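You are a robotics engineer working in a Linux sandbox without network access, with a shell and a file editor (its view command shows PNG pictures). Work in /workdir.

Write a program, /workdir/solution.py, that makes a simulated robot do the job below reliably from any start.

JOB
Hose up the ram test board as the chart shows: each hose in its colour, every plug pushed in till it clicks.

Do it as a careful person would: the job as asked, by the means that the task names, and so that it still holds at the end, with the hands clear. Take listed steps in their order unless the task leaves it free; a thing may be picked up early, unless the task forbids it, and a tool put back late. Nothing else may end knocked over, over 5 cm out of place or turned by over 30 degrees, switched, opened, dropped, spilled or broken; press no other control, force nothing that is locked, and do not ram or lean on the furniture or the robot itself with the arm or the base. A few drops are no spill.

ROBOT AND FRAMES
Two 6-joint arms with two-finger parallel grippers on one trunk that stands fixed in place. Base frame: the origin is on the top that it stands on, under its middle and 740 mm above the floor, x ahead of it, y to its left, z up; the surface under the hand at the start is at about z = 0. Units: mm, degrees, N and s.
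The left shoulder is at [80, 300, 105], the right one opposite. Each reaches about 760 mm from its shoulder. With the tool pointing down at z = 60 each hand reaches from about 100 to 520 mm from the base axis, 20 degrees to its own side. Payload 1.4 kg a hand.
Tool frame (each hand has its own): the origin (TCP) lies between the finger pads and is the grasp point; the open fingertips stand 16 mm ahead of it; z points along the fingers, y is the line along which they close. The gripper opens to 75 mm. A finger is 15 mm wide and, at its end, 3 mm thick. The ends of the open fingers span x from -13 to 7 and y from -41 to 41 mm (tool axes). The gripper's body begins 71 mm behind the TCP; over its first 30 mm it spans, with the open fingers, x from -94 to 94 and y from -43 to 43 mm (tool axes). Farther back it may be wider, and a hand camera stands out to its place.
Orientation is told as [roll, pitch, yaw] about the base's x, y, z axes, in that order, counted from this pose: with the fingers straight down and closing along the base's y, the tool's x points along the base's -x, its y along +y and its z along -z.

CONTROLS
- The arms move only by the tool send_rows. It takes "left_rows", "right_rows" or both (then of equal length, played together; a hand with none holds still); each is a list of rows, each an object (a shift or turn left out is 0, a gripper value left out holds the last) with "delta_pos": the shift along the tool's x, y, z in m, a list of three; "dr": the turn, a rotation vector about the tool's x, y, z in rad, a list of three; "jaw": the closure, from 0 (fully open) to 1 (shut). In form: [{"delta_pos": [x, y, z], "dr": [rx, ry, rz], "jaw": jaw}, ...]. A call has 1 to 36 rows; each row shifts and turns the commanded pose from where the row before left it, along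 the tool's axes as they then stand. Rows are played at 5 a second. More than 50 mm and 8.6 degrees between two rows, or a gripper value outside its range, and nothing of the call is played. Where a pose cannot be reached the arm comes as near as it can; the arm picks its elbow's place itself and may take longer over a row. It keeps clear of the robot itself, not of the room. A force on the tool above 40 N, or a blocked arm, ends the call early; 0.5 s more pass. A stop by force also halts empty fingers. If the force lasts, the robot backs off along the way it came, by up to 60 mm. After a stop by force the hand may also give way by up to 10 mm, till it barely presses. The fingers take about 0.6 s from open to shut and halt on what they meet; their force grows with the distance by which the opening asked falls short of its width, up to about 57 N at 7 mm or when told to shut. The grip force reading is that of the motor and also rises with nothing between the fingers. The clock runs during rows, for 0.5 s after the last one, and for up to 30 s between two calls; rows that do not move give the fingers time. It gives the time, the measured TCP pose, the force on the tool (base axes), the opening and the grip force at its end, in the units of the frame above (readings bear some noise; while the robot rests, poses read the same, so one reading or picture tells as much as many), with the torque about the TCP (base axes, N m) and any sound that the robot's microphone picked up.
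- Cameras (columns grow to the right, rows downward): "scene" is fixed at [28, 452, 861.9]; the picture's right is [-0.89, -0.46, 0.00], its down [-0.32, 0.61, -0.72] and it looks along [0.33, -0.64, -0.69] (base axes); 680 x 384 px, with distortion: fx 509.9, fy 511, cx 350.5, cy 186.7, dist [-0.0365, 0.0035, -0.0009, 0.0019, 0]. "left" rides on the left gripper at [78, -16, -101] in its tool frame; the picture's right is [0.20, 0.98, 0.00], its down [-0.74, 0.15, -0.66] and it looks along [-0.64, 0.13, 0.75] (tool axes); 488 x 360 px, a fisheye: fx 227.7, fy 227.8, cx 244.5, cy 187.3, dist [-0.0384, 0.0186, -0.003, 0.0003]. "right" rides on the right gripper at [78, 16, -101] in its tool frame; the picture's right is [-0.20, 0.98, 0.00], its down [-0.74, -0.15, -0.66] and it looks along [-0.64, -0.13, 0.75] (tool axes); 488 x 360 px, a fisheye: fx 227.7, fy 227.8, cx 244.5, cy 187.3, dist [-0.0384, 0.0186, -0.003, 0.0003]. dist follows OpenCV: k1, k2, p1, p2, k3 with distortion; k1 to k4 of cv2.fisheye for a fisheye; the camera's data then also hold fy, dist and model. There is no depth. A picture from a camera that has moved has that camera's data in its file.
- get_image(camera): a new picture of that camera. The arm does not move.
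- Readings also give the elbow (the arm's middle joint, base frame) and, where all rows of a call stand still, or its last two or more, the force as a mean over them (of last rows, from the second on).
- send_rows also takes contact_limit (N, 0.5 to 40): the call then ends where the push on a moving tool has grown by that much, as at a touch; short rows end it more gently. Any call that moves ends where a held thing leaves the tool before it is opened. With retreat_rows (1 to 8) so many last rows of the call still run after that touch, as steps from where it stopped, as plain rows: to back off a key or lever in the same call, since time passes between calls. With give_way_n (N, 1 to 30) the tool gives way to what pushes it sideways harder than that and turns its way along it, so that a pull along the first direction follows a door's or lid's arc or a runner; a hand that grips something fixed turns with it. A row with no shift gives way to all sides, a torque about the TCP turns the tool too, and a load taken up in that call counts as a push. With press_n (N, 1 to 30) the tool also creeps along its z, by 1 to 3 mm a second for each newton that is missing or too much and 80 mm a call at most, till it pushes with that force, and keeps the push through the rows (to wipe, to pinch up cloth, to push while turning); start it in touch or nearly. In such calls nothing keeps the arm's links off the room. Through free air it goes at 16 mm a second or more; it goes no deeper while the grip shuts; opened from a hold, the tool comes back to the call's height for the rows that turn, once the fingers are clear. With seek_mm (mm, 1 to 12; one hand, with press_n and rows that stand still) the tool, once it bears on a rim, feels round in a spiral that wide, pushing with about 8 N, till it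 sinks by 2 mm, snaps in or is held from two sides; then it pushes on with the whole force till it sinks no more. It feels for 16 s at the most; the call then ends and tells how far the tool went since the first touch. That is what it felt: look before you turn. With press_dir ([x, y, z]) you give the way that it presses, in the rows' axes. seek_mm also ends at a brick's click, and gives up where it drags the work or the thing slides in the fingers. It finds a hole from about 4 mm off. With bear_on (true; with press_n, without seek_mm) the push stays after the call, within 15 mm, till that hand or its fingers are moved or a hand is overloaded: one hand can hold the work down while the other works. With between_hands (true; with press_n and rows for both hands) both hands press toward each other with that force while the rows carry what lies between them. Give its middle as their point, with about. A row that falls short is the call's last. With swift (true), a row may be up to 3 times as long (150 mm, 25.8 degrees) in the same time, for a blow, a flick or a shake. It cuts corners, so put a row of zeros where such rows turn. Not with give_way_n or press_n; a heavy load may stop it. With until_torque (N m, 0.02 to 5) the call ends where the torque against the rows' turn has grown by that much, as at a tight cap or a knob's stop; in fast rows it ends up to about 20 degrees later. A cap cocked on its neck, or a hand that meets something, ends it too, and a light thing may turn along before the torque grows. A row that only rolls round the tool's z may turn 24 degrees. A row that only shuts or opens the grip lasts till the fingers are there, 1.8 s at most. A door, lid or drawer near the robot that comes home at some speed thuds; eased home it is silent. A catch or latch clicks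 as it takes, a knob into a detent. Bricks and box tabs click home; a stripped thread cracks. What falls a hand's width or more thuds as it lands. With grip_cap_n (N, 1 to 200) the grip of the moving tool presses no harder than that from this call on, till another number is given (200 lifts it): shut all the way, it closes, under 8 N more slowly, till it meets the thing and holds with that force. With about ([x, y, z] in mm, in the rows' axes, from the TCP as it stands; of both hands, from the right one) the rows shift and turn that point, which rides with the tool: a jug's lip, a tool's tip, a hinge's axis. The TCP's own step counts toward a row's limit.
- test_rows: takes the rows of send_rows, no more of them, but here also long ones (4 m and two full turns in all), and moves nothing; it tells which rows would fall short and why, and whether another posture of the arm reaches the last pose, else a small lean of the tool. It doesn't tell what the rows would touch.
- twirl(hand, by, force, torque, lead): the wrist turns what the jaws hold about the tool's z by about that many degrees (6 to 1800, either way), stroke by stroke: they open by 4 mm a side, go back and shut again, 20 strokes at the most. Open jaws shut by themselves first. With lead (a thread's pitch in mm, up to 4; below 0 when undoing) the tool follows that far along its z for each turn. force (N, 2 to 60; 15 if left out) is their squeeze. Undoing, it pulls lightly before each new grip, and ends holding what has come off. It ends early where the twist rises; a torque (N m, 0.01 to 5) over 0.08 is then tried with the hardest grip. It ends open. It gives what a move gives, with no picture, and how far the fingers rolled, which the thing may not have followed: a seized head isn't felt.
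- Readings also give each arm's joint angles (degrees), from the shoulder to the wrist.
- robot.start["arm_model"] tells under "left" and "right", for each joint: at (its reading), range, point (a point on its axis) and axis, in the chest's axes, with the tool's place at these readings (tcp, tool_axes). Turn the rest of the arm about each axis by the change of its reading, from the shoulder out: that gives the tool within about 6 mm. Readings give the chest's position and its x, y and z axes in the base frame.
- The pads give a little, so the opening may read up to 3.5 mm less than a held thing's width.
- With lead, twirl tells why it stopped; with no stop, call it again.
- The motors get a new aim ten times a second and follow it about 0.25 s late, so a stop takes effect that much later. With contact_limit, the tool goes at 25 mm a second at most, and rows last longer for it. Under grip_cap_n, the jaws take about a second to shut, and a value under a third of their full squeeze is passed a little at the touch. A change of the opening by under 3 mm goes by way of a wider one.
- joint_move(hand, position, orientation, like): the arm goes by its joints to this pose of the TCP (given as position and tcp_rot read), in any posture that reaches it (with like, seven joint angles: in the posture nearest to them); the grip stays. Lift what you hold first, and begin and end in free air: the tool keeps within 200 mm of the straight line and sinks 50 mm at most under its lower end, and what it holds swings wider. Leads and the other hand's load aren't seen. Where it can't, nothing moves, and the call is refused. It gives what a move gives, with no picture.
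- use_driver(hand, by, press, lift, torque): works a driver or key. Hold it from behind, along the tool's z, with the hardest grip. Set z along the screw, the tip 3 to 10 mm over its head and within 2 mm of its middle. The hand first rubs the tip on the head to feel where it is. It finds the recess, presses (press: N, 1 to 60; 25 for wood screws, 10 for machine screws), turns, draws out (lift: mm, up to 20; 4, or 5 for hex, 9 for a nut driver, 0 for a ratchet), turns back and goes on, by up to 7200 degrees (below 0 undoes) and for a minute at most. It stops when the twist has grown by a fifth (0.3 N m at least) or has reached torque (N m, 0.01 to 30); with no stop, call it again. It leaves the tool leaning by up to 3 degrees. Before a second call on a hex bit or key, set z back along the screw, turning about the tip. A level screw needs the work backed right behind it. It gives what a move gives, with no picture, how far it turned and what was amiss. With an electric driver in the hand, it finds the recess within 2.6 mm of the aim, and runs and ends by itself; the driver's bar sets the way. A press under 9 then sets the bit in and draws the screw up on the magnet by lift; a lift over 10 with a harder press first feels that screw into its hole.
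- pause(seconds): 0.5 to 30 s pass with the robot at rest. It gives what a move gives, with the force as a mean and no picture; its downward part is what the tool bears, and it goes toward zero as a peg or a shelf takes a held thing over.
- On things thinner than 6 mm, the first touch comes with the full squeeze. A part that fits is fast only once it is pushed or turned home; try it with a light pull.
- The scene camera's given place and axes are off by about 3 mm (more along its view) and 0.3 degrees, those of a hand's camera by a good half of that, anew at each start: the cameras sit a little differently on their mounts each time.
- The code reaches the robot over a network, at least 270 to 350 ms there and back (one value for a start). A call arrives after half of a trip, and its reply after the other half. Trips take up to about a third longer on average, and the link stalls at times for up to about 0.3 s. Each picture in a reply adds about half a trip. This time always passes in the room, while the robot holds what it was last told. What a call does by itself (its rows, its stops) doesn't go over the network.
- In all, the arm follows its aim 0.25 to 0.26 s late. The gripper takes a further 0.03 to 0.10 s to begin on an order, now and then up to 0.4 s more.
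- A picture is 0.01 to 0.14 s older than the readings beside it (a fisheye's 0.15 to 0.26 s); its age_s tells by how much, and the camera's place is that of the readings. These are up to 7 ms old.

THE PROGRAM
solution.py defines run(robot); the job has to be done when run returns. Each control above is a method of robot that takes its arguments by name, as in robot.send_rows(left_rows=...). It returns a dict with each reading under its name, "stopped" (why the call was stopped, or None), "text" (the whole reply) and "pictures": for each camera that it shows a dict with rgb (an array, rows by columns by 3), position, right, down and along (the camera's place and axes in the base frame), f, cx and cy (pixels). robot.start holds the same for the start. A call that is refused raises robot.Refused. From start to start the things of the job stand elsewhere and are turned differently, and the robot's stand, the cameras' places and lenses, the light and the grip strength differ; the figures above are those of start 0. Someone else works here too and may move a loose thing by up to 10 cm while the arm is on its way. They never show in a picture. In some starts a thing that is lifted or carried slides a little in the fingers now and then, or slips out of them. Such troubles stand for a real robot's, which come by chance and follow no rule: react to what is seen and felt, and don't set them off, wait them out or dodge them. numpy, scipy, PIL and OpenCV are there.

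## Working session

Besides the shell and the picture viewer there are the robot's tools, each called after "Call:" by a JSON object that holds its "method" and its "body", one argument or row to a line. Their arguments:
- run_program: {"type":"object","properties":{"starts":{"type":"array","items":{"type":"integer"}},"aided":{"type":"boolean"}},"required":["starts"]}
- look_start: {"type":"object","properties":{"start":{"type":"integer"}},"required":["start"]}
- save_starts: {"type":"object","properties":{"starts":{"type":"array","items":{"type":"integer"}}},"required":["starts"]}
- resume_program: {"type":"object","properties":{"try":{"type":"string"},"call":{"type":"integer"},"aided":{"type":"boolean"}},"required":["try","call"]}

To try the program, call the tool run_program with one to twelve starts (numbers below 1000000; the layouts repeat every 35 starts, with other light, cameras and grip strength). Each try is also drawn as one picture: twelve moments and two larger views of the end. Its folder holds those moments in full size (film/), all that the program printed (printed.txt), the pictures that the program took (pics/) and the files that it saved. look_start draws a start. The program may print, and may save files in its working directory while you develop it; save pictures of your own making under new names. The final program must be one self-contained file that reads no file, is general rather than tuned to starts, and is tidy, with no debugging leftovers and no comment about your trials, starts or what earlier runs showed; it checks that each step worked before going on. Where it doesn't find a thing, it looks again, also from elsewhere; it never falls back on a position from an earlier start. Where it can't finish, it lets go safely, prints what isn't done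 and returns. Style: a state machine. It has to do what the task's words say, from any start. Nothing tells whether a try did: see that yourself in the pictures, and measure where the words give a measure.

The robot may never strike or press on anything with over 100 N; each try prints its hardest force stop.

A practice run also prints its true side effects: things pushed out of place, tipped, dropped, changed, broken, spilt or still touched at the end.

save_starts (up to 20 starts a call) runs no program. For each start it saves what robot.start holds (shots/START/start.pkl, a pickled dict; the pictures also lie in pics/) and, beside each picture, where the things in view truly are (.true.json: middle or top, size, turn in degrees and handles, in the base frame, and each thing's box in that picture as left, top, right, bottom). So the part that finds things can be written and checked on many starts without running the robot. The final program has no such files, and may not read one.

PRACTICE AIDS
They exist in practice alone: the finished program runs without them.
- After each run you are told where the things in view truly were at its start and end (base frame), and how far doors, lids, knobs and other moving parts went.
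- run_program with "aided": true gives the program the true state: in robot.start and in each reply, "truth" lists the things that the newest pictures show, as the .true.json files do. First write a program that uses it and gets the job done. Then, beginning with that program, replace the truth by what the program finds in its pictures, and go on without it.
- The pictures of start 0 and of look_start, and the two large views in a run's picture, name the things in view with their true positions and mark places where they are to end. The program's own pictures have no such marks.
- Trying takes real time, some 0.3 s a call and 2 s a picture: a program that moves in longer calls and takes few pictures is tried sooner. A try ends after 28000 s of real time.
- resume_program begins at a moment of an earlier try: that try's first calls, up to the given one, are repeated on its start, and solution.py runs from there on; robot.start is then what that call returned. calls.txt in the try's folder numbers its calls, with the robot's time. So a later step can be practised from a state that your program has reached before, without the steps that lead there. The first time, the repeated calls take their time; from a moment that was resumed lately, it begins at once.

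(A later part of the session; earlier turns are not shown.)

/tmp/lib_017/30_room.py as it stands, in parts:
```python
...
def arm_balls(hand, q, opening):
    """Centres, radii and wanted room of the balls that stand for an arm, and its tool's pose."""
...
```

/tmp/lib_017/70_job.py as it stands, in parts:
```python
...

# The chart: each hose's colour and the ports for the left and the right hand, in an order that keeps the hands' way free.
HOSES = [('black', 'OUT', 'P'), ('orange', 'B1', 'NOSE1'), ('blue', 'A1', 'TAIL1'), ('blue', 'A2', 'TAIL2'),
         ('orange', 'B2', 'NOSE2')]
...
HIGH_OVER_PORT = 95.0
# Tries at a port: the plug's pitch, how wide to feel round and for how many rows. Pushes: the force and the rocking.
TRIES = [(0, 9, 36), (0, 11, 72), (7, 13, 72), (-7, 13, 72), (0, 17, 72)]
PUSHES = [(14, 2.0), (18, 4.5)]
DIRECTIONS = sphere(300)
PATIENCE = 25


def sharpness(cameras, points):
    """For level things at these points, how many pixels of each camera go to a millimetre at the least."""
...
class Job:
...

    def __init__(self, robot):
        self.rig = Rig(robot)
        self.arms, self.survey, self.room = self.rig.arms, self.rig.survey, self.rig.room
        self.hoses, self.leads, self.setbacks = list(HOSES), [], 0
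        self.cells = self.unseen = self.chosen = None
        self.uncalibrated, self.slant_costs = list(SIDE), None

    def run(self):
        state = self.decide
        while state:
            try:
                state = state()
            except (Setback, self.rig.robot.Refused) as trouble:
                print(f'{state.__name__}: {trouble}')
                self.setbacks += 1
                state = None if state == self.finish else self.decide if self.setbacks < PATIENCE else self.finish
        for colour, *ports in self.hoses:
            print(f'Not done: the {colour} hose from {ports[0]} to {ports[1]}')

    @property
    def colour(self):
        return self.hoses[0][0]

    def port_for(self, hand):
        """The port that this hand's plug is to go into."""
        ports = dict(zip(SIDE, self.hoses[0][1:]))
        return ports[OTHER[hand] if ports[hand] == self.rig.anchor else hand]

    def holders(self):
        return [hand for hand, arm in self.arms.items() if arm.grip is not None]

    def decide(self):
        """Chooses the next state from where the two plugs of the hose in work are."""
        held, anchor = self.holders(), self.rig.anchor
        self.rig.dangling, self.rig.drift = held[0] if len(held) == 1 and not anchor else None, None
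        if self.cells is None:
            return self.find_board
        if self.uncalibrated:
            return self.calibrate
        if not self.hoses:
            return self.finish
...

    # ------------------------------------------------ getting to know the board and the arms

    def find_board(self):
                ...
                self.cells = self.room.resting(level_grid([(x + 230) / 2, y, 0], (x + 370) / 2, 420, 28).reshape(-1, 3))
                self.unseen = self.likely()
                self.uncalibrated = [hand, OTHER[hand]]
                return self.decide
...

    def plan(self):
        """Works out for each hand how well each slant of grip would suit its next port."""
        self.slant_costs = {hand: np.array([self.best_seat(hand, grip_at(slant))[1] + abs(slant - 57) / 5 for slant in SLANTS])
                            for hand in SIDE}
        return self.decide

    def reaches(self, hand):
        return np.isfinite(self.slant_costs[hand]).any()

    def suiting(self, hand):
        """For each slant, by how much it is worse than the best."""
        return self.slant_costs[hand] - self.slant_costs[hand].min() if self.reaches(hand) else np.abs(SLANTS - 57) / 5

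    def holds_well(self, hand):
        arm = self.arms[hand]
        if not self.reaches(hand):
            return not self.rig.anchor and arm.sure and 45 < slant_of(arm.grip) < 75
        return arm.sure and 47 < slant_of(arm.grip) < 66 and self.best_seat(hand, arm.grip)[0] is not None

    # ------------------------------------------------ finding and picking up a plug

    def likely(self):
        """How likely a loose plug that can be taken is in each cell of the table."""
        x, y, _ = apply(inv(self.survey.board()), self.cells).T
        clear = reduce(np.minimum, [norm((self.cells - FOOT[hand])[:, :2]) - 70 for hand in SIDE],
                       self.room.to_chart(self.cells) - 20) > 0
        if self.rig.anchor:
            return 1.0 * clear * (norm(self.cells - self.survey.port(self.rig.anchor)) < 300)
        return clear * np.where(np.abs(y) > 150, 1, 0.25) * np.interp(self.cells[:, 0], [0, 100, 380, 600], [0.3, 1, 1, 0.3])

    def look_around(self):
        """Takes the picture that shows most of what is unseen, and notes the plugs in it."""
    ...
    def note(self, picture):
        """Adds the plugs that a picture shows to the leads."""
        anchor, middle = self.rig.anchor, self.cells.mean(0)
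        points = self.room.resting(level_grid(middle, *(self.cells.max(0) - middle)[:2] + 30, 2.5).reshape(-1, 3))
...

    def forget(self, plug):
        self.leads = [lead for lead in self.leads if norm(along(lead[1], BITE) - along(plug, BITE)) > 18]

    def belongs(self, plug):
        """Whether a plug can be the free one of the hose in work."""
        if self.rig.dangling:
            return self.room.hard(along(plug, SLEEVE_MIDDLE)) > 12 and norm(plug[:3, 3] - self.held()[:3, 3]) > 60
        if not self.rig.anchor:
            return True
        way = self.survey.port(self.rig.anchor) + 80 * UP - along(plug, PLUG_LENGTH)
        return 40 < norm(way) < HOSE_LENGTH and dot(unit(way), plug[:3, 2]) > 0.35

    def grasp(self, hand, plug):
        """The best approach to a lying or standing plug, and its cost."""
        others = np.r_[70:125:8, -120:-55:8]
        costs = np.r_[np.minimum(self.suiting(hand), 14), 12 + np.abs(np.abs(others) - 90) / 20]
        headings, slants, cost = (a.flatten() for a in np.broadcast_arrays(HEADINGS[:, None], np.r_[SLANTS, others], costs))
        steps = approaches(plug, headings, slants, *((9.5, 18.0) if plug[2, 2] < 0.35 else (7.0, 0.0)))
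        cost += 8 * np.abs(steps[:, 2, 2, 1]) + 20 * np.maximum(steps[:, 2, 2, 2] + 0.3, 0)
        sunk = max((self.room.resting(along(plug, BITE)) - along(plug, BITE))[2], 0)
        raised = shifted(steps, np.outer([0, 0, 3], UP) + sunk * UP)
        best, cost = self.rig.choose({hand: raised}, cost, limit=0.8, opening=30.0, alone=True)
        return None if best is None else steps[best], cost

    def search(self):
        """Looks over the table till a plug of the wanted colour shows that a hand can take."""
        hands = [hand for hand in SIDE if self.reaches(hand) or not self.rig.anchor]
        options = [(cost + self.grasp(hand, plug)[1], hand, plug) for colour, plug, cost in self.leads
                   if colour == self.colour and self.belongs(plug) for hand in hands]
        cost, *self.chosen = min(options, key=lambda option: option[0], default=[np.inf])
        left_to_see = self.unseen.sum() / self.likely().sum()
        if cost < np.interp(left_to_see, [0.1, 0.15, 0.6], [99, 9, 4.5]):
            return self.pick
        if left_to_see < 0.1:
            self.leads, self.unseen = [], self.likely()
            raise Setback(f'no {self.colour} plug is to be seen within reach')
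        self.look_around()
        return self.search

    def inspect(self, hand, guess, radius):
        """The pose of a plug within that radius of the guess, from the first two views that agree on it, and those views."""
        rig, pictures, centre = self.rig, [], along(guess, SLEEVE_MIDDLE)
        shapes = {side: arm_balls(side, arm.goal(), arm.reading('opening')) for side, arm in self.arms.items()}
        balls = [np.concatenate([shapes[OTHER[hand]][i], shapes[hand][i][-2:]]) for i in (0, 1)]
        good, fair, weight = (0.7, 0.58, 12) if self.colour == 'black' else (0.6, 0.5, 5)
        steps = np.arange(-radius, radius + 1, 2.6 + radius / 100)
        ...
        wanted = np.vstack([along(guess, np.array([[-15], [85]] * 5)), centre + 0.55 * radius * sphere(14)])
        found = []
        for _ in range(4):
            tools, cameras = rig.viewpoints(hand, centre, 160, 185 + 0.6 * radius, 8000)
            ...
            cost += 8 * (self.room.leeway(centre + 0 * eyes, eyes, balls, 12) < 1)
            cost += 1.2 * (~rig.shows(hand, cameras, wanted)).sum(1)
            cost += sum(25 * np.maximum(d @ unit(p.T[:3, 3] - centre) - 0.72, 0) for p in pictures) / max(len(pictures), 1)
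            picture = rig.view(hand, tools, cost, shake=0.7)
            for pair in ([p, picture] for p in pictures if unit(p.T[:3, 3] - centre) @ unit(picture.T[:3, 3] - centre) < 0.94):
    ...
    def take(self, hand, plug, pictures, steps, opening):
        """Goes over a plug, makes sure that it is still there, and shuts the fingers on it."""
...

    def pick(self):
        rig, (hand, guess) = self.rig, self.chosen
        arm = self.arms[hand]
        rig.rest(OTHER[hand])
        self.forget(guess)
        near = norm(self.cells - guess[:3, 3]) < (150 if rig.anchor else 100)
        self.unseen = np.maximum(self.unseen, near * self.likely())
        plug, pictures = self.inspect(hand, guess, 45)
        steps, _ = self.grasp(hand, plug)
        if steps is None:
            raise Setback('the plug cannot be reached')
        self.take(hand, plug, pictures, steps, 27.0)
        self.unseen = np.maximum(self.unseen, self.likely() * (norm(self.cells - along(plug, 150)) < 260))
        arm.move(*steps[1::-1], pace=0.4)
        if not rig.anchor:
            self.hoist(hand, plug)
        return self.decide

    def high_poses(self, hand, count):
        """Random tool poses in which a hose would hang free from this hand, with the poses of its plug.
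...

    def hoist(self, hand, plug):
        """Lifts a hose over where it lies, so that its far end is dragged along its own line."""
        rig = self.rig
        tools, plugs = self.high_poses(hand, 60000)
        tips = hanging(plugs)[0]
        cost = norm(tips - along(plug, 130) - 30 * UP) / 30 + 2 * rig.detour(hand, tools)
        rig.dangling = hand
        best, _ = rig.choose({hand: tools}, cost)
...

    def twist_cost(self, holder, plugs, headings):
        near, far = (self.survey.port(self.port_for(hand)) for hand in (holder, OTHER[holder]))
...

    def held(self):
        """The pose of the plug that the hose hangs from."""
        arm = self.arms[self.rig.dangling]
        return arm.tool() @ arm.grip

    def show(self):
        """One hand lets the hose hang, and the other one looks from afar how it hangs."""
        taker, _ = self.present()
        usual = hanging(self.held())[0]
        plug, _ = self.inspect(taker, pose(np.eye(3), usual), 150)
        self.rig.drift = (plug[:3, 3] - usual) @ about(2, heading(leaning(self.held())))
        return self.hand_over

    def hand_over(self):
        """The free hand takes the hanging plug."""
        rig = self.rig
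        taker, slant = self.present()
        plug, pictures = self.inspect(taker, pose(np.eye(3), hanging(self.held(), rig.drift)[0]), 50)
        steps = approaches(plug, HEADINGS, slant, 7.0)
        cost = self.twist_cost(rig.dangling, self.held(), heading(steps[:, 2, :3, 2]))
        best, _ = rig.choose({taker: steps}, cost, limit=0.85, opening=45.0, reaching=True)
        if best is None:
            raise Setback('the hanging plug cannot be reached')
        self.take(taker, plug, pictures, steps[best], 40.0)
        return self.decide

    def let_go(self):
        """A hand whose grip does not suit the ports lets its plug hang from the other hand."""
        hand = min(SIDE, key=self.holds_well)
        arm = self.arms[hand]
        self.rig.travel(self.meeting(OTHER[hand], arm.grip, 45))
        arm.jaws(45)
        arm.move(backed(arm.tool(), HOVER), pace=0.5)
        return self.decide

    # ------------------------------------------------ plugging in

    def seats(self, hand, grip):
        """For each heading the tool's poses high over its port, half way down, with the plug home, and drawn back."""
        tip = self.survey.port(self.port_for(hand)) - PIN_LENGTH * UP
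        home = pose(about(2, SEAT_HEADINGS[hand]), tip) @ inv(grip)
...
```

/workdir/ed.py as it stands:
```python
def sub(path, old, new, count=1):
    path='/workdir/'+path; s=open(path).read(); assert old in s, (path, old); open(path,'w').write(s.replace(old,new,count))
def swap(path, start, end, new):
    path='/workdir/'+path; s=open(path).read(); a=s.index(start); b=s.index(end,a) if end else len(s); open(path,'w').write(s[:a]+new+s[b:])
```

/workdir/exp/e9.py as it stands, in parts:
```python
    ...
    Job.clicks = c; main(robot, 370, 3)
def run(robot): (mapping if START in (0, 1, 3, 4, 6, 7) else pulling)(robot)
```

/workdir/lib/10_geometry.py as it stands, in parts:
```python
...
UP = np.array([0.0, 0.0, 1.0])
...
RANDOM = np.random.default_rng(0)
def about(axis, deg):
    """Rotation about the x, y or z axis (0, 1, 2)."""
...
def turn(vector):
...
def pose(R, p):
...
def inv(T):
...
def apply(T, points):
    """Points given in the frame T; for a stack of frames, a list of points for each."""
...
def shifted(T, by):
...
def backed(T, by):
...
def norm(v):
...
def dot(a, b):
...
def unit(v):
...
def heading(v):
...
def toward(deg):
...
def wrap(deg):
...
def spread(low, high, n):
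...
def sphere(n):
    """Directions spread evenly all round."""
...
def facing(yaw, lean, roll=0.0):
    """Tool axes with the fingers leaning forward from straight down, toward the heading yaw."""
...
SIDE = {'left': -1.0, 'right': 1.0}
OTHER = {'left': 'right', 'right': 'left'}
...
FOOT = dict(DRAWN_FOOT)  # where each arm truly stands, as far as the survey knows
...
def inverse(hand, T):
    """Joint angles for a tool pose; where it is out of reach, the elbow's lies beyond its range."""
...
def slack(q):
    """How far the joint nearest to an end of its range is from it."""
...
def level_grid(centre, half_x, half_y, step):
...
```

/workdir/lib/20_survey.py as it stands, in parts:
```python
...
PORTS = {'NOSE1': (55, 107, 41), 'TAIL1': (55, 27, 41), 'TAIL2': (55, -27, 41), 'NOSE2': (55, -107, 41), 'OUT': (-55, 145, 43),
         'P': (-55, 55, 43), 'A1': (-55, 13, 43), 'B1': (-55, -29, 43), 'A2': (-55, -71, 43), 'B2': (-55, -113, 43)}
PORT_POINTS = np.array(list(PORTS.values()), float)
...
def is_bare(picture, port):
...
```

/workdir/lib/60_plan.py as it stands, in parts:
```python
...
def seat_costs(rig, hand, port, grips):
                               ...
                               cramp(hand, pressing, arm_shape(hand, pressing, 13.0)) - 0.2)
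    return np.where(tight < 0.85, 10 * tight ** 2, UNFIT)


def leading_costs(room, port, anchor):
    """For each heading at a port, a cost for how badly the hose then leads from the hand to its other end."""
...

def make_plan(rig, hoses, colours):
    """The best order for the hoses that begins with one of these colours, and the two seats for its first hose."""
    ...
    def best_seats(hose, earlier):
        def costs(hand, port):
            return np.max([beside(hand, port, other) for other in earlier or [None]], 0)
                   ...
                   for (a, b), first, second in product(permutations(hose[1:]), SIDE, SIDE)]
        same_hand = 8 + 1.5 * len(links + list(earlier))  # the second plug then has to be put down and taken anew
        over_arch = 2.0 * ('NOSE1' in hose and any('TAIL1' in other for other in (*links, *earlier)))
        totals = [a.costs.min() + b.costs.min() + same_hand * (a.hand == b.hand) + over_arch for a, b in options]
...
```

```bash
cd /workdir; python3 - <<'E'
from ed import *
P='lib/60_plan.py'
sub(P,'''    return np.where(tight < 0.85, 10 * tight ** 2, UNFIT)''','''    return np.where(tight < 0.85, 10 * tight ** 2 + np.maximum(25 - slack(q).min(-1), 0) / 30, UNFIT)''')
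swap(P,'def leading_costs','def make_plan','''def leading_costs(room, port, far_port, anchored):
    """For each heading at a port, a cost for how badly the hose leads from the hand toward its other port."""
    plugs, far = pose(about(2, HEADINGS), room.survey.port(port) + 45 * UP), room.seated(far_port)
    astray = wrap(HEADINGS - heading(far[:3, 3] - plugs[0, :3, 3]))
    return ((astray / 130) ** 2 + anchored * 10 * tension(plugs, far) ** 2)[:, None]


''')
swap(P,'        def costs(hand, port):','        same_hand','''        def seat(hand, port, far_port, anchored):
            costs = np.max([beside(hand, port, other) for other in earlier or [None]], 0)
            return Seat(hand, port, costs + leading_costs(room, port, far_port, anchored))

        options = [(seat(first, a, b, False), seat(second, b, a, True))
                   for (a, b), first, second in product(permutations(hose[1:]), SIDE, SIDE)]
''')
sub(P,'over_arch = 2.0','over_arch = 3.5')
E
python3 q43.py
```

```text
(385, 30)
    left  OUT   hd  -75 sl 61 c  0.0 phi   15 soft  944@52 | right P     hd   70 sl 61 c  0.0 phi  -20 soft  944@52 | 
    right B1    hd   50 sl 61 c  0.0 phi   -1 soft   56@14 | left  NOSE1 hd  -85 sl 61 c  0.1 phi   44 soft   31@38 | 
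    right TAIL2 hd   75 sl 61 c  1.0 phi -127 soft   32@38 | left  A2    hd   10 sl 61 c  1.2 phi  -12 soft   12@10 | 
    left  B2    hd   10 sl 61 c  1.9 phi    7 soft    5@14 | right NOSE2 hd   95 sl 61 c  0.5 phi  -88 soft   37@14 | 
    left  TAIL1 hd  -75 sl 61 c  5.4 phi   98 soft  -32@38 | right A1    hd    0 sl 61 c  2.8 phi   -7 soft   -5@16 | 
    21.4
(235, -120)
    left  OUT   hd -105 sl 61 c  0.0 phi  -15 soft  944@52 | right P     hd  120 sl 55 c  2.3 phi   30 soft  944@52 | 
    right NOSE2 hd   65 sl 61 c  1.1 phi -118 soft  157@14 | left  B2    hd  -50 sl 61 c  0.2 phi  -53 soft   29@47 | 
    right TAIL2 hd   75 sl 61 c  6.4 phi -127 soft  -43@39 | left  A2    hd  -35 sl 61 c  1.6 phi  -57 soft    9@16 | 
    right A1    hd   10 sl 58 c  3.8 phi    3 soft   -3@14 | left  TAIL1 hd -115 sl 58 c  1.2 phi   58 soft   30@ 1 | 
    right B1    hd    5 sl 55 c  6.1 phi  -46 soft  -14@29 | left  NOSE1 hd -110 sl 61 c  0.0 phi   19 soft   49@29 | 
    16.4
(235, -170)
    right TAIL2 hd   70 sl 61 c  1.0 phi -132 soft  944@52 | left  A2    hd  -55 sl 61 c  0.4 phi  -77 soft  944@52 | 
    right NOSE1 hd   10 sl 55 c  2.8 phi  139 soft   63@36 | left  B1    hd  -35 sl 61 c  2.4 phi  -86 soft    5@16 | 
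    right TAIL1 hd  -25 sl 61 c  7.0 phi  148 soft  -29@34 | left  A1    hd  -20 sl 58 c  3.2 phi  -27 soft   -1@16 | 
    left  OUT   hd -100 sl 61 c  0.0 phi  -10 soft   63@14 | right P     hd   10 sl 58 c  5.0 phi  -80 soft  -11@29 | 
    right NOSE2 hd   55 sl 61 c  2.0 phi -128 soft   19@14 | left  B2    hd  -75 sl 58 c  6.4 phi  -78 soft  -33@33 | 
    14.5
(235, -20)
    right NOSE2 hd   90 sl 61 c  0.5 phi  -93 soft  944@52 | left  B2    hd  -65 sl 61 c  0.3 phi  -68 soft  944@52 | 
    right A2    hd   15 sl 61 c  3.4 phi   -7 soft  -10@29 | left  TAIL2 hd  -75 sl 61 c  0.5 phi   83 soft   46@19 | 
    left  OUT   hd -105 sl 55 c  2.0 phi  -15 soft  149@14 | right P     hd   45 sl 61 c  0.2 phi  -45 soft   26@30 | 
    left  TAIL1 hd  -75 sl 61 c  1.6 phi   98 soft   13@38 | right A1    hd   35 sl 58 c  3.4 phi   28 soft    2@36 | 
    right B1    hd   25 sl 58 c  4.7 phi  -26 soft  -17@29 | left  NOSE1 hd  -95 sl 61 c  0.1 phi   34 soft   38@38 | 
    20.5
(285, -170)
    right NOSE2 hd   55 sl 61 c  1.0 phi -128 soft  944@52 | left  B2    hd  -55 sl 61 c  0.2 phi  -58 soft  944@52 | 
    right TAIL2 hd  -50 sl 55 c  4.8 phi  108 soft   29@29 | left  A2    hd  -65 sl 61 c  1.4 phi  -87 soft   14@16 | 
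    right NOSE1 hd  -30 sl 61 c  1.2 phi   99 soft   91@29 | left  B1    hd  -35 sl 61 c  2.4 phi  -86 soft    5@16 | 
    left  OUT   hd  -90 sl 61 c  0.0 phi    0 soft   68@14 | right P     hd    0 sl 61 c  1.6 phi  -90 soft   13@29 | 
    right A1    hd   -5 sl 61 c  3.4 phi  -12 soft   -6@14 | left  TAIL1 hd -115 sl 61 c  4.6 phi   58 soft  -25@35 | 
    17.2
(385, -270)
    right NOSE2 hd   50 sl 61 c  1.0 phi -133 soft  944@52 | right B2    hd   30 sl 61 c  0.0 phi   27 soft  944@52 | 
    right TAIL2 hd  -60 sl 58 c  1.3 phi   98 soft   36@29 | left  A2    hd  -65 sl 64 c  2.6 phi  -87 soft   14@16 | 
    left  TAIL1 hd  -75 sl 61 c  0.8 phi   98 soft   28@16 | right A1    hd  -35 sl 61 c  0.1 phi  -42 soft   39@19 | 
    right P     hd  -30 sl 61 c  2.5 phi -120 soft    7@19 | left  OUT   hd  -90 sl 61 c  0.0 phi    0 soft   96@ 4 | 
    right B1    hd  -30 sl 61 c  5.0 phi  -81 soft  -13@14 | left  NOSE1 hd  -95 sl 61 c  0.1 phi   34 soft   38@38 | 
    15.2
(385, -220)
    right NOSE2 hd   60 sl 61 c  1.0 phi -123 soft  944@52 | left  B2    hd  -65 sl 64 c  1.2 phi  -68 soft  944@52 | 
    right A2    hd  -45 sl 61 c  1.6 phi  -67 soft   10@16 | left  TAIL2 hd  -75 sl 61 c  0.7 phi   83 soft   46@19 | 
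    left  TAIL1 hd  -75 sl 61 c  0.6 phi   98 soft   28@16 | right A1    hd  -25 sl 61 c  0.1 phi  -32 soft   36@29 | 
    right P     hd  -25 sl 61 c  2.5 phi -115 soft    6@19 | left  OUT   hd  -90 sl 61 c  0.0 phi    0 soft   96@ 4 | 
    right B1    hd  -25 sl 61 c  3.9 phi  -76 soft  -11@14 | left  NOSE1 hd -100 sl 61 c  0.1 phi   29 soft   42@38 | 
    16.5
(335, -220)
    right NOSE2 hd   50 sl 61 c  1.0 phi -133 soft  944@52 | left  B2    hd  -65 sl 61 c  0.3 phi  -68 soft  944@52 | 
    right TAIL2 hd  -55 sl 58 c  1.6 phi  103 soft   34@29 | left  A2    hd  -65 sl 61 c  1.4 phi  -87 soft   14@16 | 
    left  TAIL1 hd  -75 sl 61 c  0.6 phi   98 soft   28@16 | right A1    hd  -25 sl 61 c  0.4 phi  -32 soft   36@29 | 
    right NOSE1 hd  -30 sl 61 c  0.6 phi   99 soft   28@36 | left  B1    hd  -30 sl 61 c  4.4 phi  -81 soft  -13@14 | 
    right P     hd  -15 sl 61 c  2.7 phi -105 soft    3@29 | left  OUT   hd  -90 sl 61 c  0.0 phi    0 soft   68@14 | 
    15.7
(385, -70)
    right NOSE2 hd   80 sl 61 c  0.6 phi -103 soft  944@52 | left  B2    hd   -5 sl 61 c  0.0 phi   -8 soft  944@52 | 
    right A2    hd  -25 sl 61 c  1.8 phi  -47 soft    7@19 | left  TAIL2 hd  -75 sl 61 c  0.5 phi   83 soft   46@19 | 
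    left  TAIL1 hd  -75 sl 61 c  0.6 phi   98 soft   28@16 | right A1    hd  -10 sl 61 c  0.0 phi  -17 soft   30@29 | 
    right P     hd  -15 sl 61 c  2.7 phi -105 soft    3@29 | left  OUT   hd  -90 sl 61 c  0.0 phi    0 soft   96@ 4 | 
    right B1    hd    0 sl 61 c  2.9 phi  -51 soft   -5@29 | left  NOSE1 hd  -95 sl 61 c  0.1 phi   34 soft   38@38 | 
    18.9
(385, -120)
    right NOSE2 hd   75 sl 61 c  0.7 phi -108 soft  944@52 | left  B2    hd  -20 sl 61 c  0.0 phi  -23 soft  944@52 | 
    right A2    hd  -30 sl 61 c  1.7 phi  -52 soft    8@19 | left  TAIL2 hd  -75 sl 61 c  0.5 phi   83 soft   46@19 | 
    left  TAIL1 hd  -75 sl 61 c  0.6 phi   98 soft   28@16 | right A1    hd  -10 sl 61 c  0.0 phi  -17 soft   30@29 | 
    right P     hd  -20 sl 61 c  2.6 phi -110 soft    5@29 | left  OUT   hd  -90 sl 61 c  0.0 phi    0 soft   96@ 4 | 
    right B1    hd   -5 sl 61 c  3.0 phi  -56 soft   -4@14 | left  NOSE1 hd -100 sl 61 c  0.1 phi   29 soft   42@38 | 
    18.6
(335, -120)
    right NOSE2 hd   70 sl 61 c  0.8 phi -113 soft  944@52 | left  B2    hd  -30 sl 61 c  0.1 phi  -33 soft  944@52 | 
    right A2    hd  -20 sl 61 c  2.1 phi  -42 soft    5@29 | left  TAIL2 hd  -75 sl 61 c  0.5 phi   83 soft   46@19 | 
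    left  TAIL1 hd  -75 sl 61 c  0.6 phi   98 soft   28@16 | right A1    hd  -10 sl 61 c  0.0 phi  -17 soft   30@29 | 
    left  P     hd  -65 sl 61 c  2.4 phi -155 soft   14@16 | right OUT   hd   -5 sl 61 c  0.4 phi   85 soft   73@36 | 
    right B1    hd  -10 sl 61 c  3.2 phi  -61 soft   -6@14 | left  NOSE1 hd -105 sl 61 c  0.0 phi   24 soft   45@38 | 
    19.3
(335, -170)
    right NOSE2 hd   60 sl 61 c  0.9 phi -123 soft  944@52 | left  B2    hd  -40 sl 61 c  0.1 phi  -43 soft  944@52 | 
    right A2    hd  -30 sl 61 c  2.5 phi  -52 soft    8@19 | left  TAIL2 hd  -75 sl 61 c  0.5 phi   83 soft   46@19 | 
    left  TAIL1 hd  -75 sl 61 c  0.6 phi   98 soft   28@16 | right A1    hd  -15 sl 61 c  0.0 phi  -22 soft   32@29 | 
    left  P     hd  -65 sl 61 c  2.4 phi -155 soft   14@16 | right OUT   hd   -5 sl 61 c  0.4 phi   85 soft   73@36 | 
    right B1    hd  -20 sl 61 c  3.7 phi  -71 soft  -10@14 | left  NOSE1 hd -110 sl 61 c  0.0 phi   19 soft   49@29 | 
    17.5
```

```bash
cd /workdir; python3 - <<'E'
from ed import *
sub('lib/60_plan.py','over_arch = 3.5','over_arch = 2.0')
J='lib/70_job.py'
swap(J,'# The chart: each hose','def sharpness','''# Tries at a port: the plug's pitch, how wide to feel round and for how many rows.
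TRIES = [(0, 9, 36), (0, 11, 72), (7, 13, 72), (-7, 13, 72)]
DIRECTIONS = sphere(300)
PATIENCE, TIME_ALLOWED = 50, 3600


''')
swap(J,'    def __init__(self, robot):','    # ------------------------------------------------ getting to know','''    def __init__(self, robot):
        self.rig = Rig(robot)
        self.arms, self.survey, self.room = self.rig.arms, self.rig.survey, self.rig.room
        self.uncalibrated, self.hoses, self.checked = list(SIDE), list(HOSES), False
        self.seats = self.missing = None
        self.cells = self.unseen = self.chosen = self.hung = None
        self.leads, self.retakes, self.setbacks = [], 0, 0

    def run(self):
        state, patience = self.decide, PATIENCE
        while patience and state and self.rig.state['t'] < TIME_ALLOWED:
            try:
                state = state()
            except (Setback, self.rig.robot.Refused) as trouble:
                print(f'{state.__name__}: {trouble}')
                state, patience, self.setbacks = self.decide, patience - 1, self.setbacks + 1
                if self.setbacks % 6 == 0:  # new grips may help where new tries do not
                    for arm in self.arms.values():
                        arm.sure = False
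        self.finish()

    @property
    def colour(self):
        return self.hoses[0][0]

    def holders(self):
        return [hand for hand, arm in self.arms.items() if arm.grip is not None]

    def decide(self):
        """Chooses the next state from where the two plugs of the hose in work are."""
        held, anchor = self.holders(), self.room.anchor
        self.rig.dangling = held[0] if len(held) == 1 and not anchor else None
        self.rig.drift = self.hung = None
        if self.cells is None:
            return self.find_board
        if self.uncalibrated:
            return self.calibrate
        if not held and ('pop' in self.rig.sounds or not self.hoses and not self.checked):
            return self.check
        if not self.hoses:
            return None
        if anchor and held and self.holds_well(held[0]):
            return self.plug_second if self.reaches(held[0]) else self.lay_down
        if anchor:
            return self.retake if self.retakes and not held else self.unplug
        if not self.seats:
            return self.plan
        if len(held) < 2:
            return self.hand_over if held else self.search
        return self.plug_first if all(map(self.holds_well, held)) else self.let_go

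''')
sub(J,'''                self.unseen = self.likely()
                self.uncalibrated''','''                self.unseen = self.likely()
                self.uncalibrated''')
swap(J,'    def plan(self):','    # ------------------------------------------------ finding and picking','''    def plan(self):
        """Settles which hose is next and how it goes in; a colour that was not found waits for its next turn."""
        colours = {self.colour} if self.holders() else {hose[0] for hose in self.hoses}
        self.hoses, self.seats = make_plan(self.rig, self.hoses, colours - {self.missing} or colours)
        return self.decide

    def seat(self, hand):
        """The seat that this hand's plug is meant for."""
        return self.seats[bool(self.room.anchor) or hand != self.seats[0].hand]

    def reaches(self, hand):
        return self.seat(hand).hand == hand

    def suiting(self, hand):
        """For each slant of grip, by how much it is worse than the best."""
        costs = self.seat(hand).costs.min(0) if self.reaches(hand) else SLANT_COSTS
        return costs - costs.min()

    def seatings(self, hand):
        """For each heading, the steps by which this hand would bring its plug home, and their cost."""
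        port, grips = self.seat(hand).port, self.arms[hand].grip[None]
        far_port, = {seat.port for seat in self.seats} - {port}
        costs = seat_costs(self.rig, hand, port, grips) + leading_costs(self.room, port, far_port, port == self.seats[1].port)
        return seat_steps(self.room, port, grips)[:, 0], costs[:, 0]

    def holds_well(self, hand):
        arm = self.arms[hand]
        return (arm.sure and 48 < slant_of(arm.grip) < 70
                and (not self.reaches(hand) or self.seatings(hand)[1].min() < self.seat(hand).costs.min() + 4))

''')
sub(J,'''        if self.rig.anchor:
            return 1.0 * clear * (norm(self.cells - self.survey.port(self.rig.anchor)) < 300)
''','')
swap(J,'        anchor, middle = self.rig.anchor','    def forget','''        middle = self.cells.mean(0)
        points = self.room.resting(level_grid(middle, *(self.cells.max(0) - middle)[:2] + 30, 2.5).reshape(-1, 3))
        points = points[sharpness(picture.T, points) > 0.35]
        points = points[(self.room.to_chart(points) > 20) & (self.room.hard(points + 10 * UP) > 9)]
        on_table = self.room.hard(points * [1, 1, 0] + 17.5 * UP) > 12
        searches = [(colour, on_table, 0.55, 0) for colour in sorted({hose[0] for hose in self.hoses})]
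        if self.setbacks:  # the hose may have fallen on the board, many of whose parts look like a black plug
            searches.append((self.colour, ~on_table, 0.76 if self.colour == 'black' else 0.58, 3))
        for colour, area, least, cost in searches:
            for score, plug in find_plugs([picture], colour, points[area], toward(np.arange(0, 360, 15)), 6, level=True):
                if score > least and not hidden(picture, along(plug, np.array([[10], [30], [55]])), self.room).any():
                    self.leads.append((colour, plug, cost + 12 * max(0.85 - score, 0) + 6 * clutter(picture, plug)))

''')
swap(J,'    def belongs(','    def inspect(','''    def belongs(self, plug):
        """Whether a plug can be the free one of the hose in work."""
        sleeve = along(plug, SLEEVE_MIDDLE)
        if any(norm(sleeve - along(self.room.seated(port), SLEEVE_MIDDLE)) < 20 for link in self.room.links for port in link):
            return False
        return not self.rig.dangling or self.room.hard(sleeve) > 12 and norm(sleeve - self.held()[:3, 3]) > 75

    def grasp(self, hand, plug):
        """The best approach to a lying plug, and its cost."""
        others = np.r_[70:125:8, -120:-55:8]
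        costs = np.r_[np.minimum(self.suiting(hand), 14), 12 + np.abs(np.abs(others) - 90) / 20]
        headings, slants, cost = (a.flatten() for a in np.broadcast_arrays(HEADINGS[:, None], np.r_[SLANTS, others], costs))
        steps = approaches(plug, headings, slants, *((9.5, 18.0) if plug[2, 2] < 0.35 else (7.0, 0.0)))
        cost += 8 * np.abs(steps[:, 2, 2, 1]) + 20 * np.maximum(steps[:, 2, 2, 2] + 0.3, 0)
        sunk = max((self.room.resting(along(plug, BITE)) - along(plug, BITE))[2], 0)
        raised = shifted(steps, np.outer([0, 0, 3], UP) + sunk * UP)
        best, cost = self.rig.choose({hand: raised}, cost, limit=0.8, opening=30.0, alone=True)
        return None if best is None else steps[best], cost

    def search(self):
        """Looks over the table till a plug of the wanted colour shows that a hand can take."""
        options = [(cost + self.grasp(hand, plug)[1], hand, plug) for colour, plug, cost in self.leads
                   if colour == self.colour for hand in SIDE]
        cost, *self.chosen = min(options, key=lambda option: option[0], default=[np.inf])
        left_to_see = self.unseen.sum() / self.likely().sum()
        if cost < np.interp(left_to_see, [0.1, 0.15, 0.6], [99, 9, 4.5]):
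            return self.pick
        if left_to_see < 0.1:
            self.leads, self.unseen, self.missing, self.seats = [], self.likely(), self.colour, None
            raise Setback(f'no {self.colour} plug is to be seen within reach')
        self.look_around()
        return self.search

''')
sub(J,'''        shapes = {side: arm_balls(side, arm.goal(), arm.reading('opening')) for side, arm in self.arms.items()}
        balls = [np.concatenate([shapes[OTHER[hand]][i], shapes[hand][i][-2:]]) for i in (0, 1)]
''','''        mine, other = self.arms[hand].shape(), self.arms[OTHER[hand]].shape()
        balls = np.vstack([other.centres, mine.centres[-2:]]), np.r_[other.radii, mine.radii[-2:]]
''')
sub(J,'''        found = []
        for _ in range(4):''','''        hose, found = along(guess, np.array([[110], [140]])), []
        for _ in range(4):''')
sub(J,'''            cost += 1.2 * (~rig.shows(hand, cameras, wanted)).sum(1)
''','''            cost += 1.2 * (~rig.shows(hand, cameras, wanted)).sum(1)
            cost += 2.0 * (guess[2, 2] > 0.35) * (~rig.shows(hand, cameras, hose, fingers=True)).sum(1)
''')
swap(J,'    def pick(self):','    def high_poses','''    def pick(self):
        rig, (hand, guess) = self.rig, self.chosen
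        self.forget(guess)
        self.unseen = np.maximum(self.unseen, self.likely() * (norm(self.cells - guess[:3, 3]) < 100))
        rig.rest(OTHER[hand])
        plug, pictures = self.inspect(hand, guess, 45)
        steps, _ = self.grasp(hand, plug)
        if steps is None:
            raise Setback('the plug cannot be reached')
        self.take(hand, plug, pictures, steps, 27.0)
        self.unseen = np.maximum(self.unseen, self.likely() * (norm(self.cells - along(plug, 150)) < 260))
        self.arms[hand].move(*steps[1::-1], pace=0.4)
        self.hoist(hand, along(plug, 130))
        return self.decide

''')
sub(J,'''    def hoist(self, hand, plug):
        """Lifts a hose over where it lies, so that its far end is dragged along its own line."""
        rig = self.rig
        tools, plugs = self.high_poses(hand, 60000)
        tips = hanging(plugs)[0]
        cost = norm(tips - along(plug, 130) - 30 * UP) / 30 + 2 * rig.detour(hand, tools)
''','''    def hoist(self, hand, place):
        """Lifts a hose over the place where it lies, so that its far end is dragged along its own line."""
        rig = self.rig
        tools, plugs = self.high_poses(hand, 60000)
        cost = norm(hanging(plugs)[0] - place - 30 * UP) / 30 + 2 * rig.detour(hand, tools)
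''')
swap(J,'    def twist_cost(','def run(robot)','''    def held(self):
        """The pose of the plug that the hose hangs from."""
        return self.arms[self.rig.dangling].plug()

    def twist_cost(self, holder, plugs, headings):
        if not (self.holds_well(holder) and all(map(self.reaches, SIDE))):
            return 0.0
        seats = self.seat(holder), self.seat(OTHER[holder])
        near, far = (self.survey.port(seat.port) for seat in seats)
        return (twist(plugs, headings, [HEADINGS[seat.costs.min(1).argmin()] for seat in seats], heading(far - near)) / 130) ** 2

    def meeting(self, holder, grip, tilt, count=40000):
        """Joint angles for the holder and for the other hand, which is at the hanging plug with this grip."""
        rig, other = self.rig, OTHER[holder]
        tools, plugs = self.high_poses(holder, 2 * count)
        tips = hanging(plugs, rig.drift)[0]
        high = np.flatnonzero((tips[:, 2] > 40) & (tips[:, 2] < 170))
        if not len(high):
            raise Setback('the hose does not hang as it should')
        some, turns = RANDOM.choice(high, count), RANDOM.choice(len(HEADINGS), count)
        tools, plugs, tips = tools[some], plugs[some], tips[some]
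        if self.hung:
            others, cost = holding(plugs @ self.hung[0], HEADINGS[turns], grip), self.hung[1][turns]
        else:
            tilts = spread([-tilt, -tilt, 0], [tilt, tilt, 0], count)
            others = holding(pose(Rot.from_rotvec(tilts, degrees=True).as_matrix(), tips), HEADINGS[turns], grip)
            cost = norm(tilts) / 15 + 0.8 * np.cos(np.radians(HEADINGS[turns] - heading(leaning(plugs))))
        detour = rig.detour(holder, tools)
        cost = (cost + self.twist_cost(holder, plugs, heading(others[:, :3, 2])) + detour + 2 * (detour > 0.01)
                + 3 * (self.room.hard(tips * [1, 1, 0] + 60 * UP) < 55) + np.maximum(140 - self.room.soft(tips), 0) / 30
                + np.maximum(22 - slack(inverse(other, others)), 0) / 4 + ((norm(tips - FOOT[other]) - 300) / 120) ** 2
                + np.maximum(15 - slack(inverse(holder, tools)), 0) / 4 + np.maximum(140 - tools[:, 0, 3], 0) / 30
                + self.setbacks * spread(0, 0.3, count))
        best, _ = rig.choose({holder: np.stack([tools, tools], 1), other: np.stack([backed(others, HOVER), others], 1)},
                             cost, limit=0.8, extra=12.0, opening=45.0, reaching=True)
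        if best is None:
            raise Setback('there is no place where the hands can meet')
        return {holder: inverse(holder, tools[best]), other: inverse(other, others[best])}

    def approach(self, hand, plug, costs, opening):
        """The best approach to a plug that hangs or stands, given a cost for each heading and slant, and its cost."""
        steps = approaches(plug, HEADINGS[:, None], SLANTS, 7.0).reshape(-1, 3, 4, 4)
        costs = (costs + self.suiting(hand)).ravel() + self.rig.detour(hand, steps[:, 0]) / 2
        if self.rig.dangling:
            costs += self.twist_cost(self.rig.dangling, self.held(), heading(steps[:, 2, :3, 2]))
        best, cost = self.rig.choose({hand: steps}, costs, limit=0.85, opening=opening, reaching=True)
        return None if best is None else steps[best], cost

    def hand_over(self):
        """One hand lets the hose hang, and the other one takes its far plug. If that hangs badly, it is shown anew."""
        rig, holder = self.rig, self.rig.dangling
        taker = OTHER[holder]
        slant = self.suiting(taker).argmin()
        goal = self.meeting(holder, grip_at(SLANTS[slant]), 0)[holder]
        if np.abs(goal - self.arms[holder].goal()).max() > 0.1:
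            rig.rest(taker)
            rig.travel({holder: goal})
            rig.pause(7)
        held, seen = self.held(), bool(self.hung)
        guess = held @ self.hung[0] if seen else pose(np.eye(3), hanging(held)[0])
        plug, pictures = self.inspect(taker, guess, 50 if seen else 150)
        costs = bulge(taker, plug, trace(pictures, self.colour, plug))
        rig.drift = (plug[:3, 3] - hanging(held)[0]) @ about(2, heading(leaning(held)))
        self.hung = inv(held) @ plug, costs[:, slant]
        steps, cost = self.approach(taker, plug, costs, 45.0)
        if cost > 7 and not seen:
            return self.hand_over
        if cost > 20:
            raise Setback('the hanging plug cannot be reached')
        self.take(taker, plug, pictures, steps, 40.0)
        return self.decide

    def let_go(self):
        """A hand whose grip does not suit its port lets its plug hang from the other hand."""
        hand = min(SIDE, key=self.holds_well)
        arm = self.arms[hand]
        self.rig.travel(self.meeting(OTHER[hand], arm.grip, 45))
        self.seats = None
        arm.jaws(45)
        arm.move(backed(arm.tool(), HOVER), pace=0.5)
        return self.decide

    # ------------------------------------------------ plugging in

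    def clicks(self, arm, plug, radius, rows):
        """One try at the port under the tip of this plug's pose; tells whether the plug clicked home."""
        aim = shifted(plug, arm.settle(shifted(plug, 7 * UP) @ inv(arm.grip)))
        before = len(self.rig.sounds)
        try:
            arm.feel(aim, radius, rows)
            aim = shifted(aim, (arm.plug() - plug)[:3, 3] * [1, 1, 0])
            for force, tilt in PUSHES:
                if 'snap' not in self.rig.sounds[before:]:
                    arm.push(aim, force, tilt)
        except Setback:
            if 'snap' not in self.rig.sounds[before:] and (arm.grip is None or not arm.sure):
                raise
        return 'snap' in self.rig.sounds[before:]

    def push_in(self, hand, home):
        """Brings the plug down into its port till it clicks, lets go and draws the hand back."""
        arm, port = self.arms[hand], self.seat(hand).port
        arm.move(shifted(home, 30 * UP), pace=0.6, shake=0.5)
        self.rig.look(hand)
        plug = pose(about(2, heading(home[:3, 2])), self.survey.port(port))
        for pitch, radius, rows in TRIES:
            if self.clicks(arm, plug @ pose(about(1, pitch), BITE * (UP - about(1, pitch) @ UP)), radius, rows):
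                break
            arm.move(shifted(arm.tool(), (PIN_LENGTH + 10) * UP), pace=0.3)
        else:
            arm.sure, arm.barred = False, np.vstack([arm.barred, inverse(hand, home)])
            arm.move(shifted(home, HIGH_OVER_PORT * UP), pace=0.6)
            raise Setback(f'the plug does not go into {port}')
        if self.room.anchor:
            self.room.links.append(self.hoses.pop(0)[1:])
            self.seats, self.missing, self.checked, self.retakes, self.setbacks = None, None, False, 0, 0
        self.room.anchor = None if self.room.anchor else port
        arm.jaws(26)
        arm.move(backed(arm.tool(), HOVER), pace=0.5)

    def plug_first(self, count=40000):
        """Both hands carry the hose over the board; one plugs in, while the other one holds the hose off it."""
        rig, hand = self.rig, self.seats[0].hand
        arm, waiter, port = self.arms[hand], self.arms[OTHER[hand]], self.survey.port(self.seats[0].port)
        steps, costs = self.seatings(hand)
        waits = pose(facing(spread(-150, 150, count), spread(0, 85, count), spread(-90, 90, count)),
                     port + spread([-220, -220, 70], [220, 220, 330], count))
        waits = waits[slack(inverse(waiter.hand, waits)) > 8]
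        turns = RANDOM.choice(np.flatnonzero(costs < costs.min() + 1.5), len(waits))
        taut = tension(steps[turns, ::2][:, :2] @ arm.grip, (waits @ waiter.grip)[:, None]).max(1)
        cost = (costs[turns] + 10 * taut ** 2 - dot(unit(waits[:, :3, 3] - port), toward(HEADINGS[turns]))
                + rig.detour(waiter.hand, waits) + np.abs(waits @ waiter.grip - np.eye(4))[:, 2, 2])
        best, _ = rig.choose({hand: steps[turns, :3], waiter.hand: np.stack([waits] * 3, 1)}, cost, limit=0.9)
        if best is None:
            raise Setback('there is no place for both hands over the board')
        high, _, home, _ = steps[turns[best]]
        rig.travel({hand: inverse(hand, high), waiter.hand: inverse(waiter.hand, waits[best])})
        self.push_in(hand, home)
        return self.decide

    def plug_second(self):
        hand, = self.holders()
        self.rig.rest(OTHER[hand])
        steps, costs = self.seatings(hand)
        high, _, home, _ = steps[np.argmin(costs + self.setbacks * spread(0, 0.3, len(costs)))]
        self.rig.travel({hand: inverse(hand, high)})
        self.push_in(hand, home)
        return self.decide

    # ------------------------------------------------ when one plug is in, and the other one cannot follow at once

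    def lay_down(self, count=3000):
        """Stands the free plug on the table, where the hand that reaches its port can take it."""
        rig, (hand,), spots = self.rig, self.holders(), []
        arm, anchor = self.arms[hand], self.room.seated(self.room.anchor)
        rig.rest(OTHER[hand])
        for bearing, (span, lean) in product(np.arange(0, 360, 12), ((165, 20), (215, 35))):
            plug = pose(about(2, bearing) @ about(1, lean), anchor[:3, 3] * [1, 1, 0] - span * toward(bearing) + 3 * UP)
            hose = spanned(plug, anchor)
            if self.room.hard(plug[:3, 3] + 40 * UP) > 35 and self.room.soft(hose[:9]).min() > 0:
                tilts = Rot.from_rotvec(spread([-25, -30, 0], [25, 30, 0], count), degrees=True)
                tools = holding(plug @ pose(tilts.as_matrix(), np.zeros(3)), spread(-180, 180, count), arm.grip)
                best, cost = rig.choose({hand: np.stack([shifted(tools, 70 * UP), shifted(tools, 4 * UP)], 1)},
                                        np.degrees(tilts.magnitude()) / 12, limit=0.85)
                if best is not None:
                    cost += self.approach(OTHER[hand], plug, bulge(OTHER[hand], plug, hose), 35.0)[1]
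                    spots.append((cost, tools[best], plug))
        cost, *spot = min(spots, key=lambda spot: spot[0], default=[np.inf])
        if cost == np.inf:
            raise Setback('there is no place to put the plug down')
        rig.travel({hand: inverse(hand, shifted(spot[0], 70 * UP))})
        arm.move(spot[0], pace=0.4)
        self.chosen, self.retakes = (OTHER[hand], spot[1]), 3
        arm.jaws(40)
        arm.move(backed(spot[0], HOVER), pace=0.4)
        return self.decide

    def take_standing(self, hand, plug, pictures):
        """Takes a plug that stands on the table or in a port, and draws it up along its axis."""
        steps, _ = self.approach(hand, plug, bulge(hand, plug, trace(pictures, self.colour, plug)), 32.0)
        if steps is None:
            raise Setback('the plug cannot be reached')
        self.take(hand, plug, pictures, steps, 32.0)
        return shifted(steps[-1], HIGH_OVER_PORT * plug[:3, 2])

    def retake(self):
        hand, guess = self.chosen
        self.retakes -= 1
        self.rig.rest(OTHER[hand])
        self.arms[hand].move(self.take_standing(hand, *self.inspect(hand, guess, 70)), pace=0.4)
        return self.decide

    def unplug(self):
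        """Draws the plug that is in out again, so that the hose can be begun anew."""
        room, port, self.retakes = self.room, self.room.anchor, 0
        room.anchor = None
        hand = min((hand for hand in SIDE if hand not in self.holders()),
                   key=lambda hand: seat_costs(self.rig, hand, port, grip_at(SLANTS)).min())
        self.plan()
        if not self.holders():
            self.rig.rest(OTHER[hand])
        found = self.inspect(hand, pose(np.eye(3), room.seated(port)[:3, 3]), 20)
        try:
            high = self.take_standing(hand, *found)
        except Setback:
            room.anchor = port
            raise
        before = self.rig.sounds
        self.arms[hand].move(high, pace=0.2)
        self.rig.sounds = before
        if self.holders() == [hand]:
            self.hoist(hand, high[:3, 3])
        return self.decide

    # ------------------------------------------------ the end

    def check(self):
        """Looks at the board from several sides; a hose that has left one of its ports bare is to be done again."""
        rig, room, bare = self.rig, self.room, set()
        ports, seen, eyes = apply(self.survey.board(), PORT_POINTS), np.zeros(len(PORTS)), []
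        for hand in ('left', 'right'):
            rig.rest(OTHER[hand])
            for _ in range(2):
                tools, cameras = rig.viewpoints(hand, ports, 200, 340)
                cost = -(rig.shows(hand, cameras, ports) & (sharpness(cameras, ports) > 0.55)) @ (~room.free / (1 + seen))
                picture = rig.view(hand, tools, cost + sum(np.maximum(2 - norm(cameras[:, :3, 3] - eye) / 75, 0) for eye in eyes))
                shown = (sharpness(picture.T, ports) > 0.5) & ~hidden(picture, ports + 40 * UP, room)
                bare |= {name for name, port, good in zip(PORTS, ports, shown) if good and is_bare(picture, port)}
                seen, eyes = seen + shown, eyes + [picture.T[:3, 3]]
        rig.sounds, self.checked = '', True
        undone = [hose for hose in HOSES if hose[1:] in room.links and bare & set(hose[1:])]
        if room.anchor in bare:
            room.anchor = None
        if undone and not room.anchor:
            room.links.remove(undone[0][1:])
            room.anchor = min(set(undone[0][1:]) - bare, default=None)
            self.hoses, self.seats, self.unseen = undone[:1] + self.hoses, None, self.likely()
            raise Setback(f'the {self.colour} hose has come out')
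        return self.decide

    def finish(self):
        """Lowers and lets go of whatever is still held, takes both hands away from the work and tells what is left."""
        for hand, arm in self.arms.items():
            with suppress(Setback, self.rig.robot.Refused):
                if arm.grip is not None:
                    lower = shifted(arm.tool(), -np.outer(np.arange(0, 300, 10), UP))
                    clear = self.rig.crowding({hand: inverse(hand, lower)}, alone=True) < 0.8
                    arm.move(lower[max(np.argmin(np.r_[clear, False]) - 1, 0)], pace=0.5)
            with suppress(Setback, self.rig.robot.Refused):
                arm.jaws(45)
        for hand in [*SIDE] * 3:
            with suppress(Setback, self.rig.robot.Refused):
                self.rig.rest(hand)
        for colour, *ports in self.hoses:
            print(f'Not done: the {colour} hose from {ports[0]} to {ports[1]}')


''') if False else None
E
```

```text
(no output)
```

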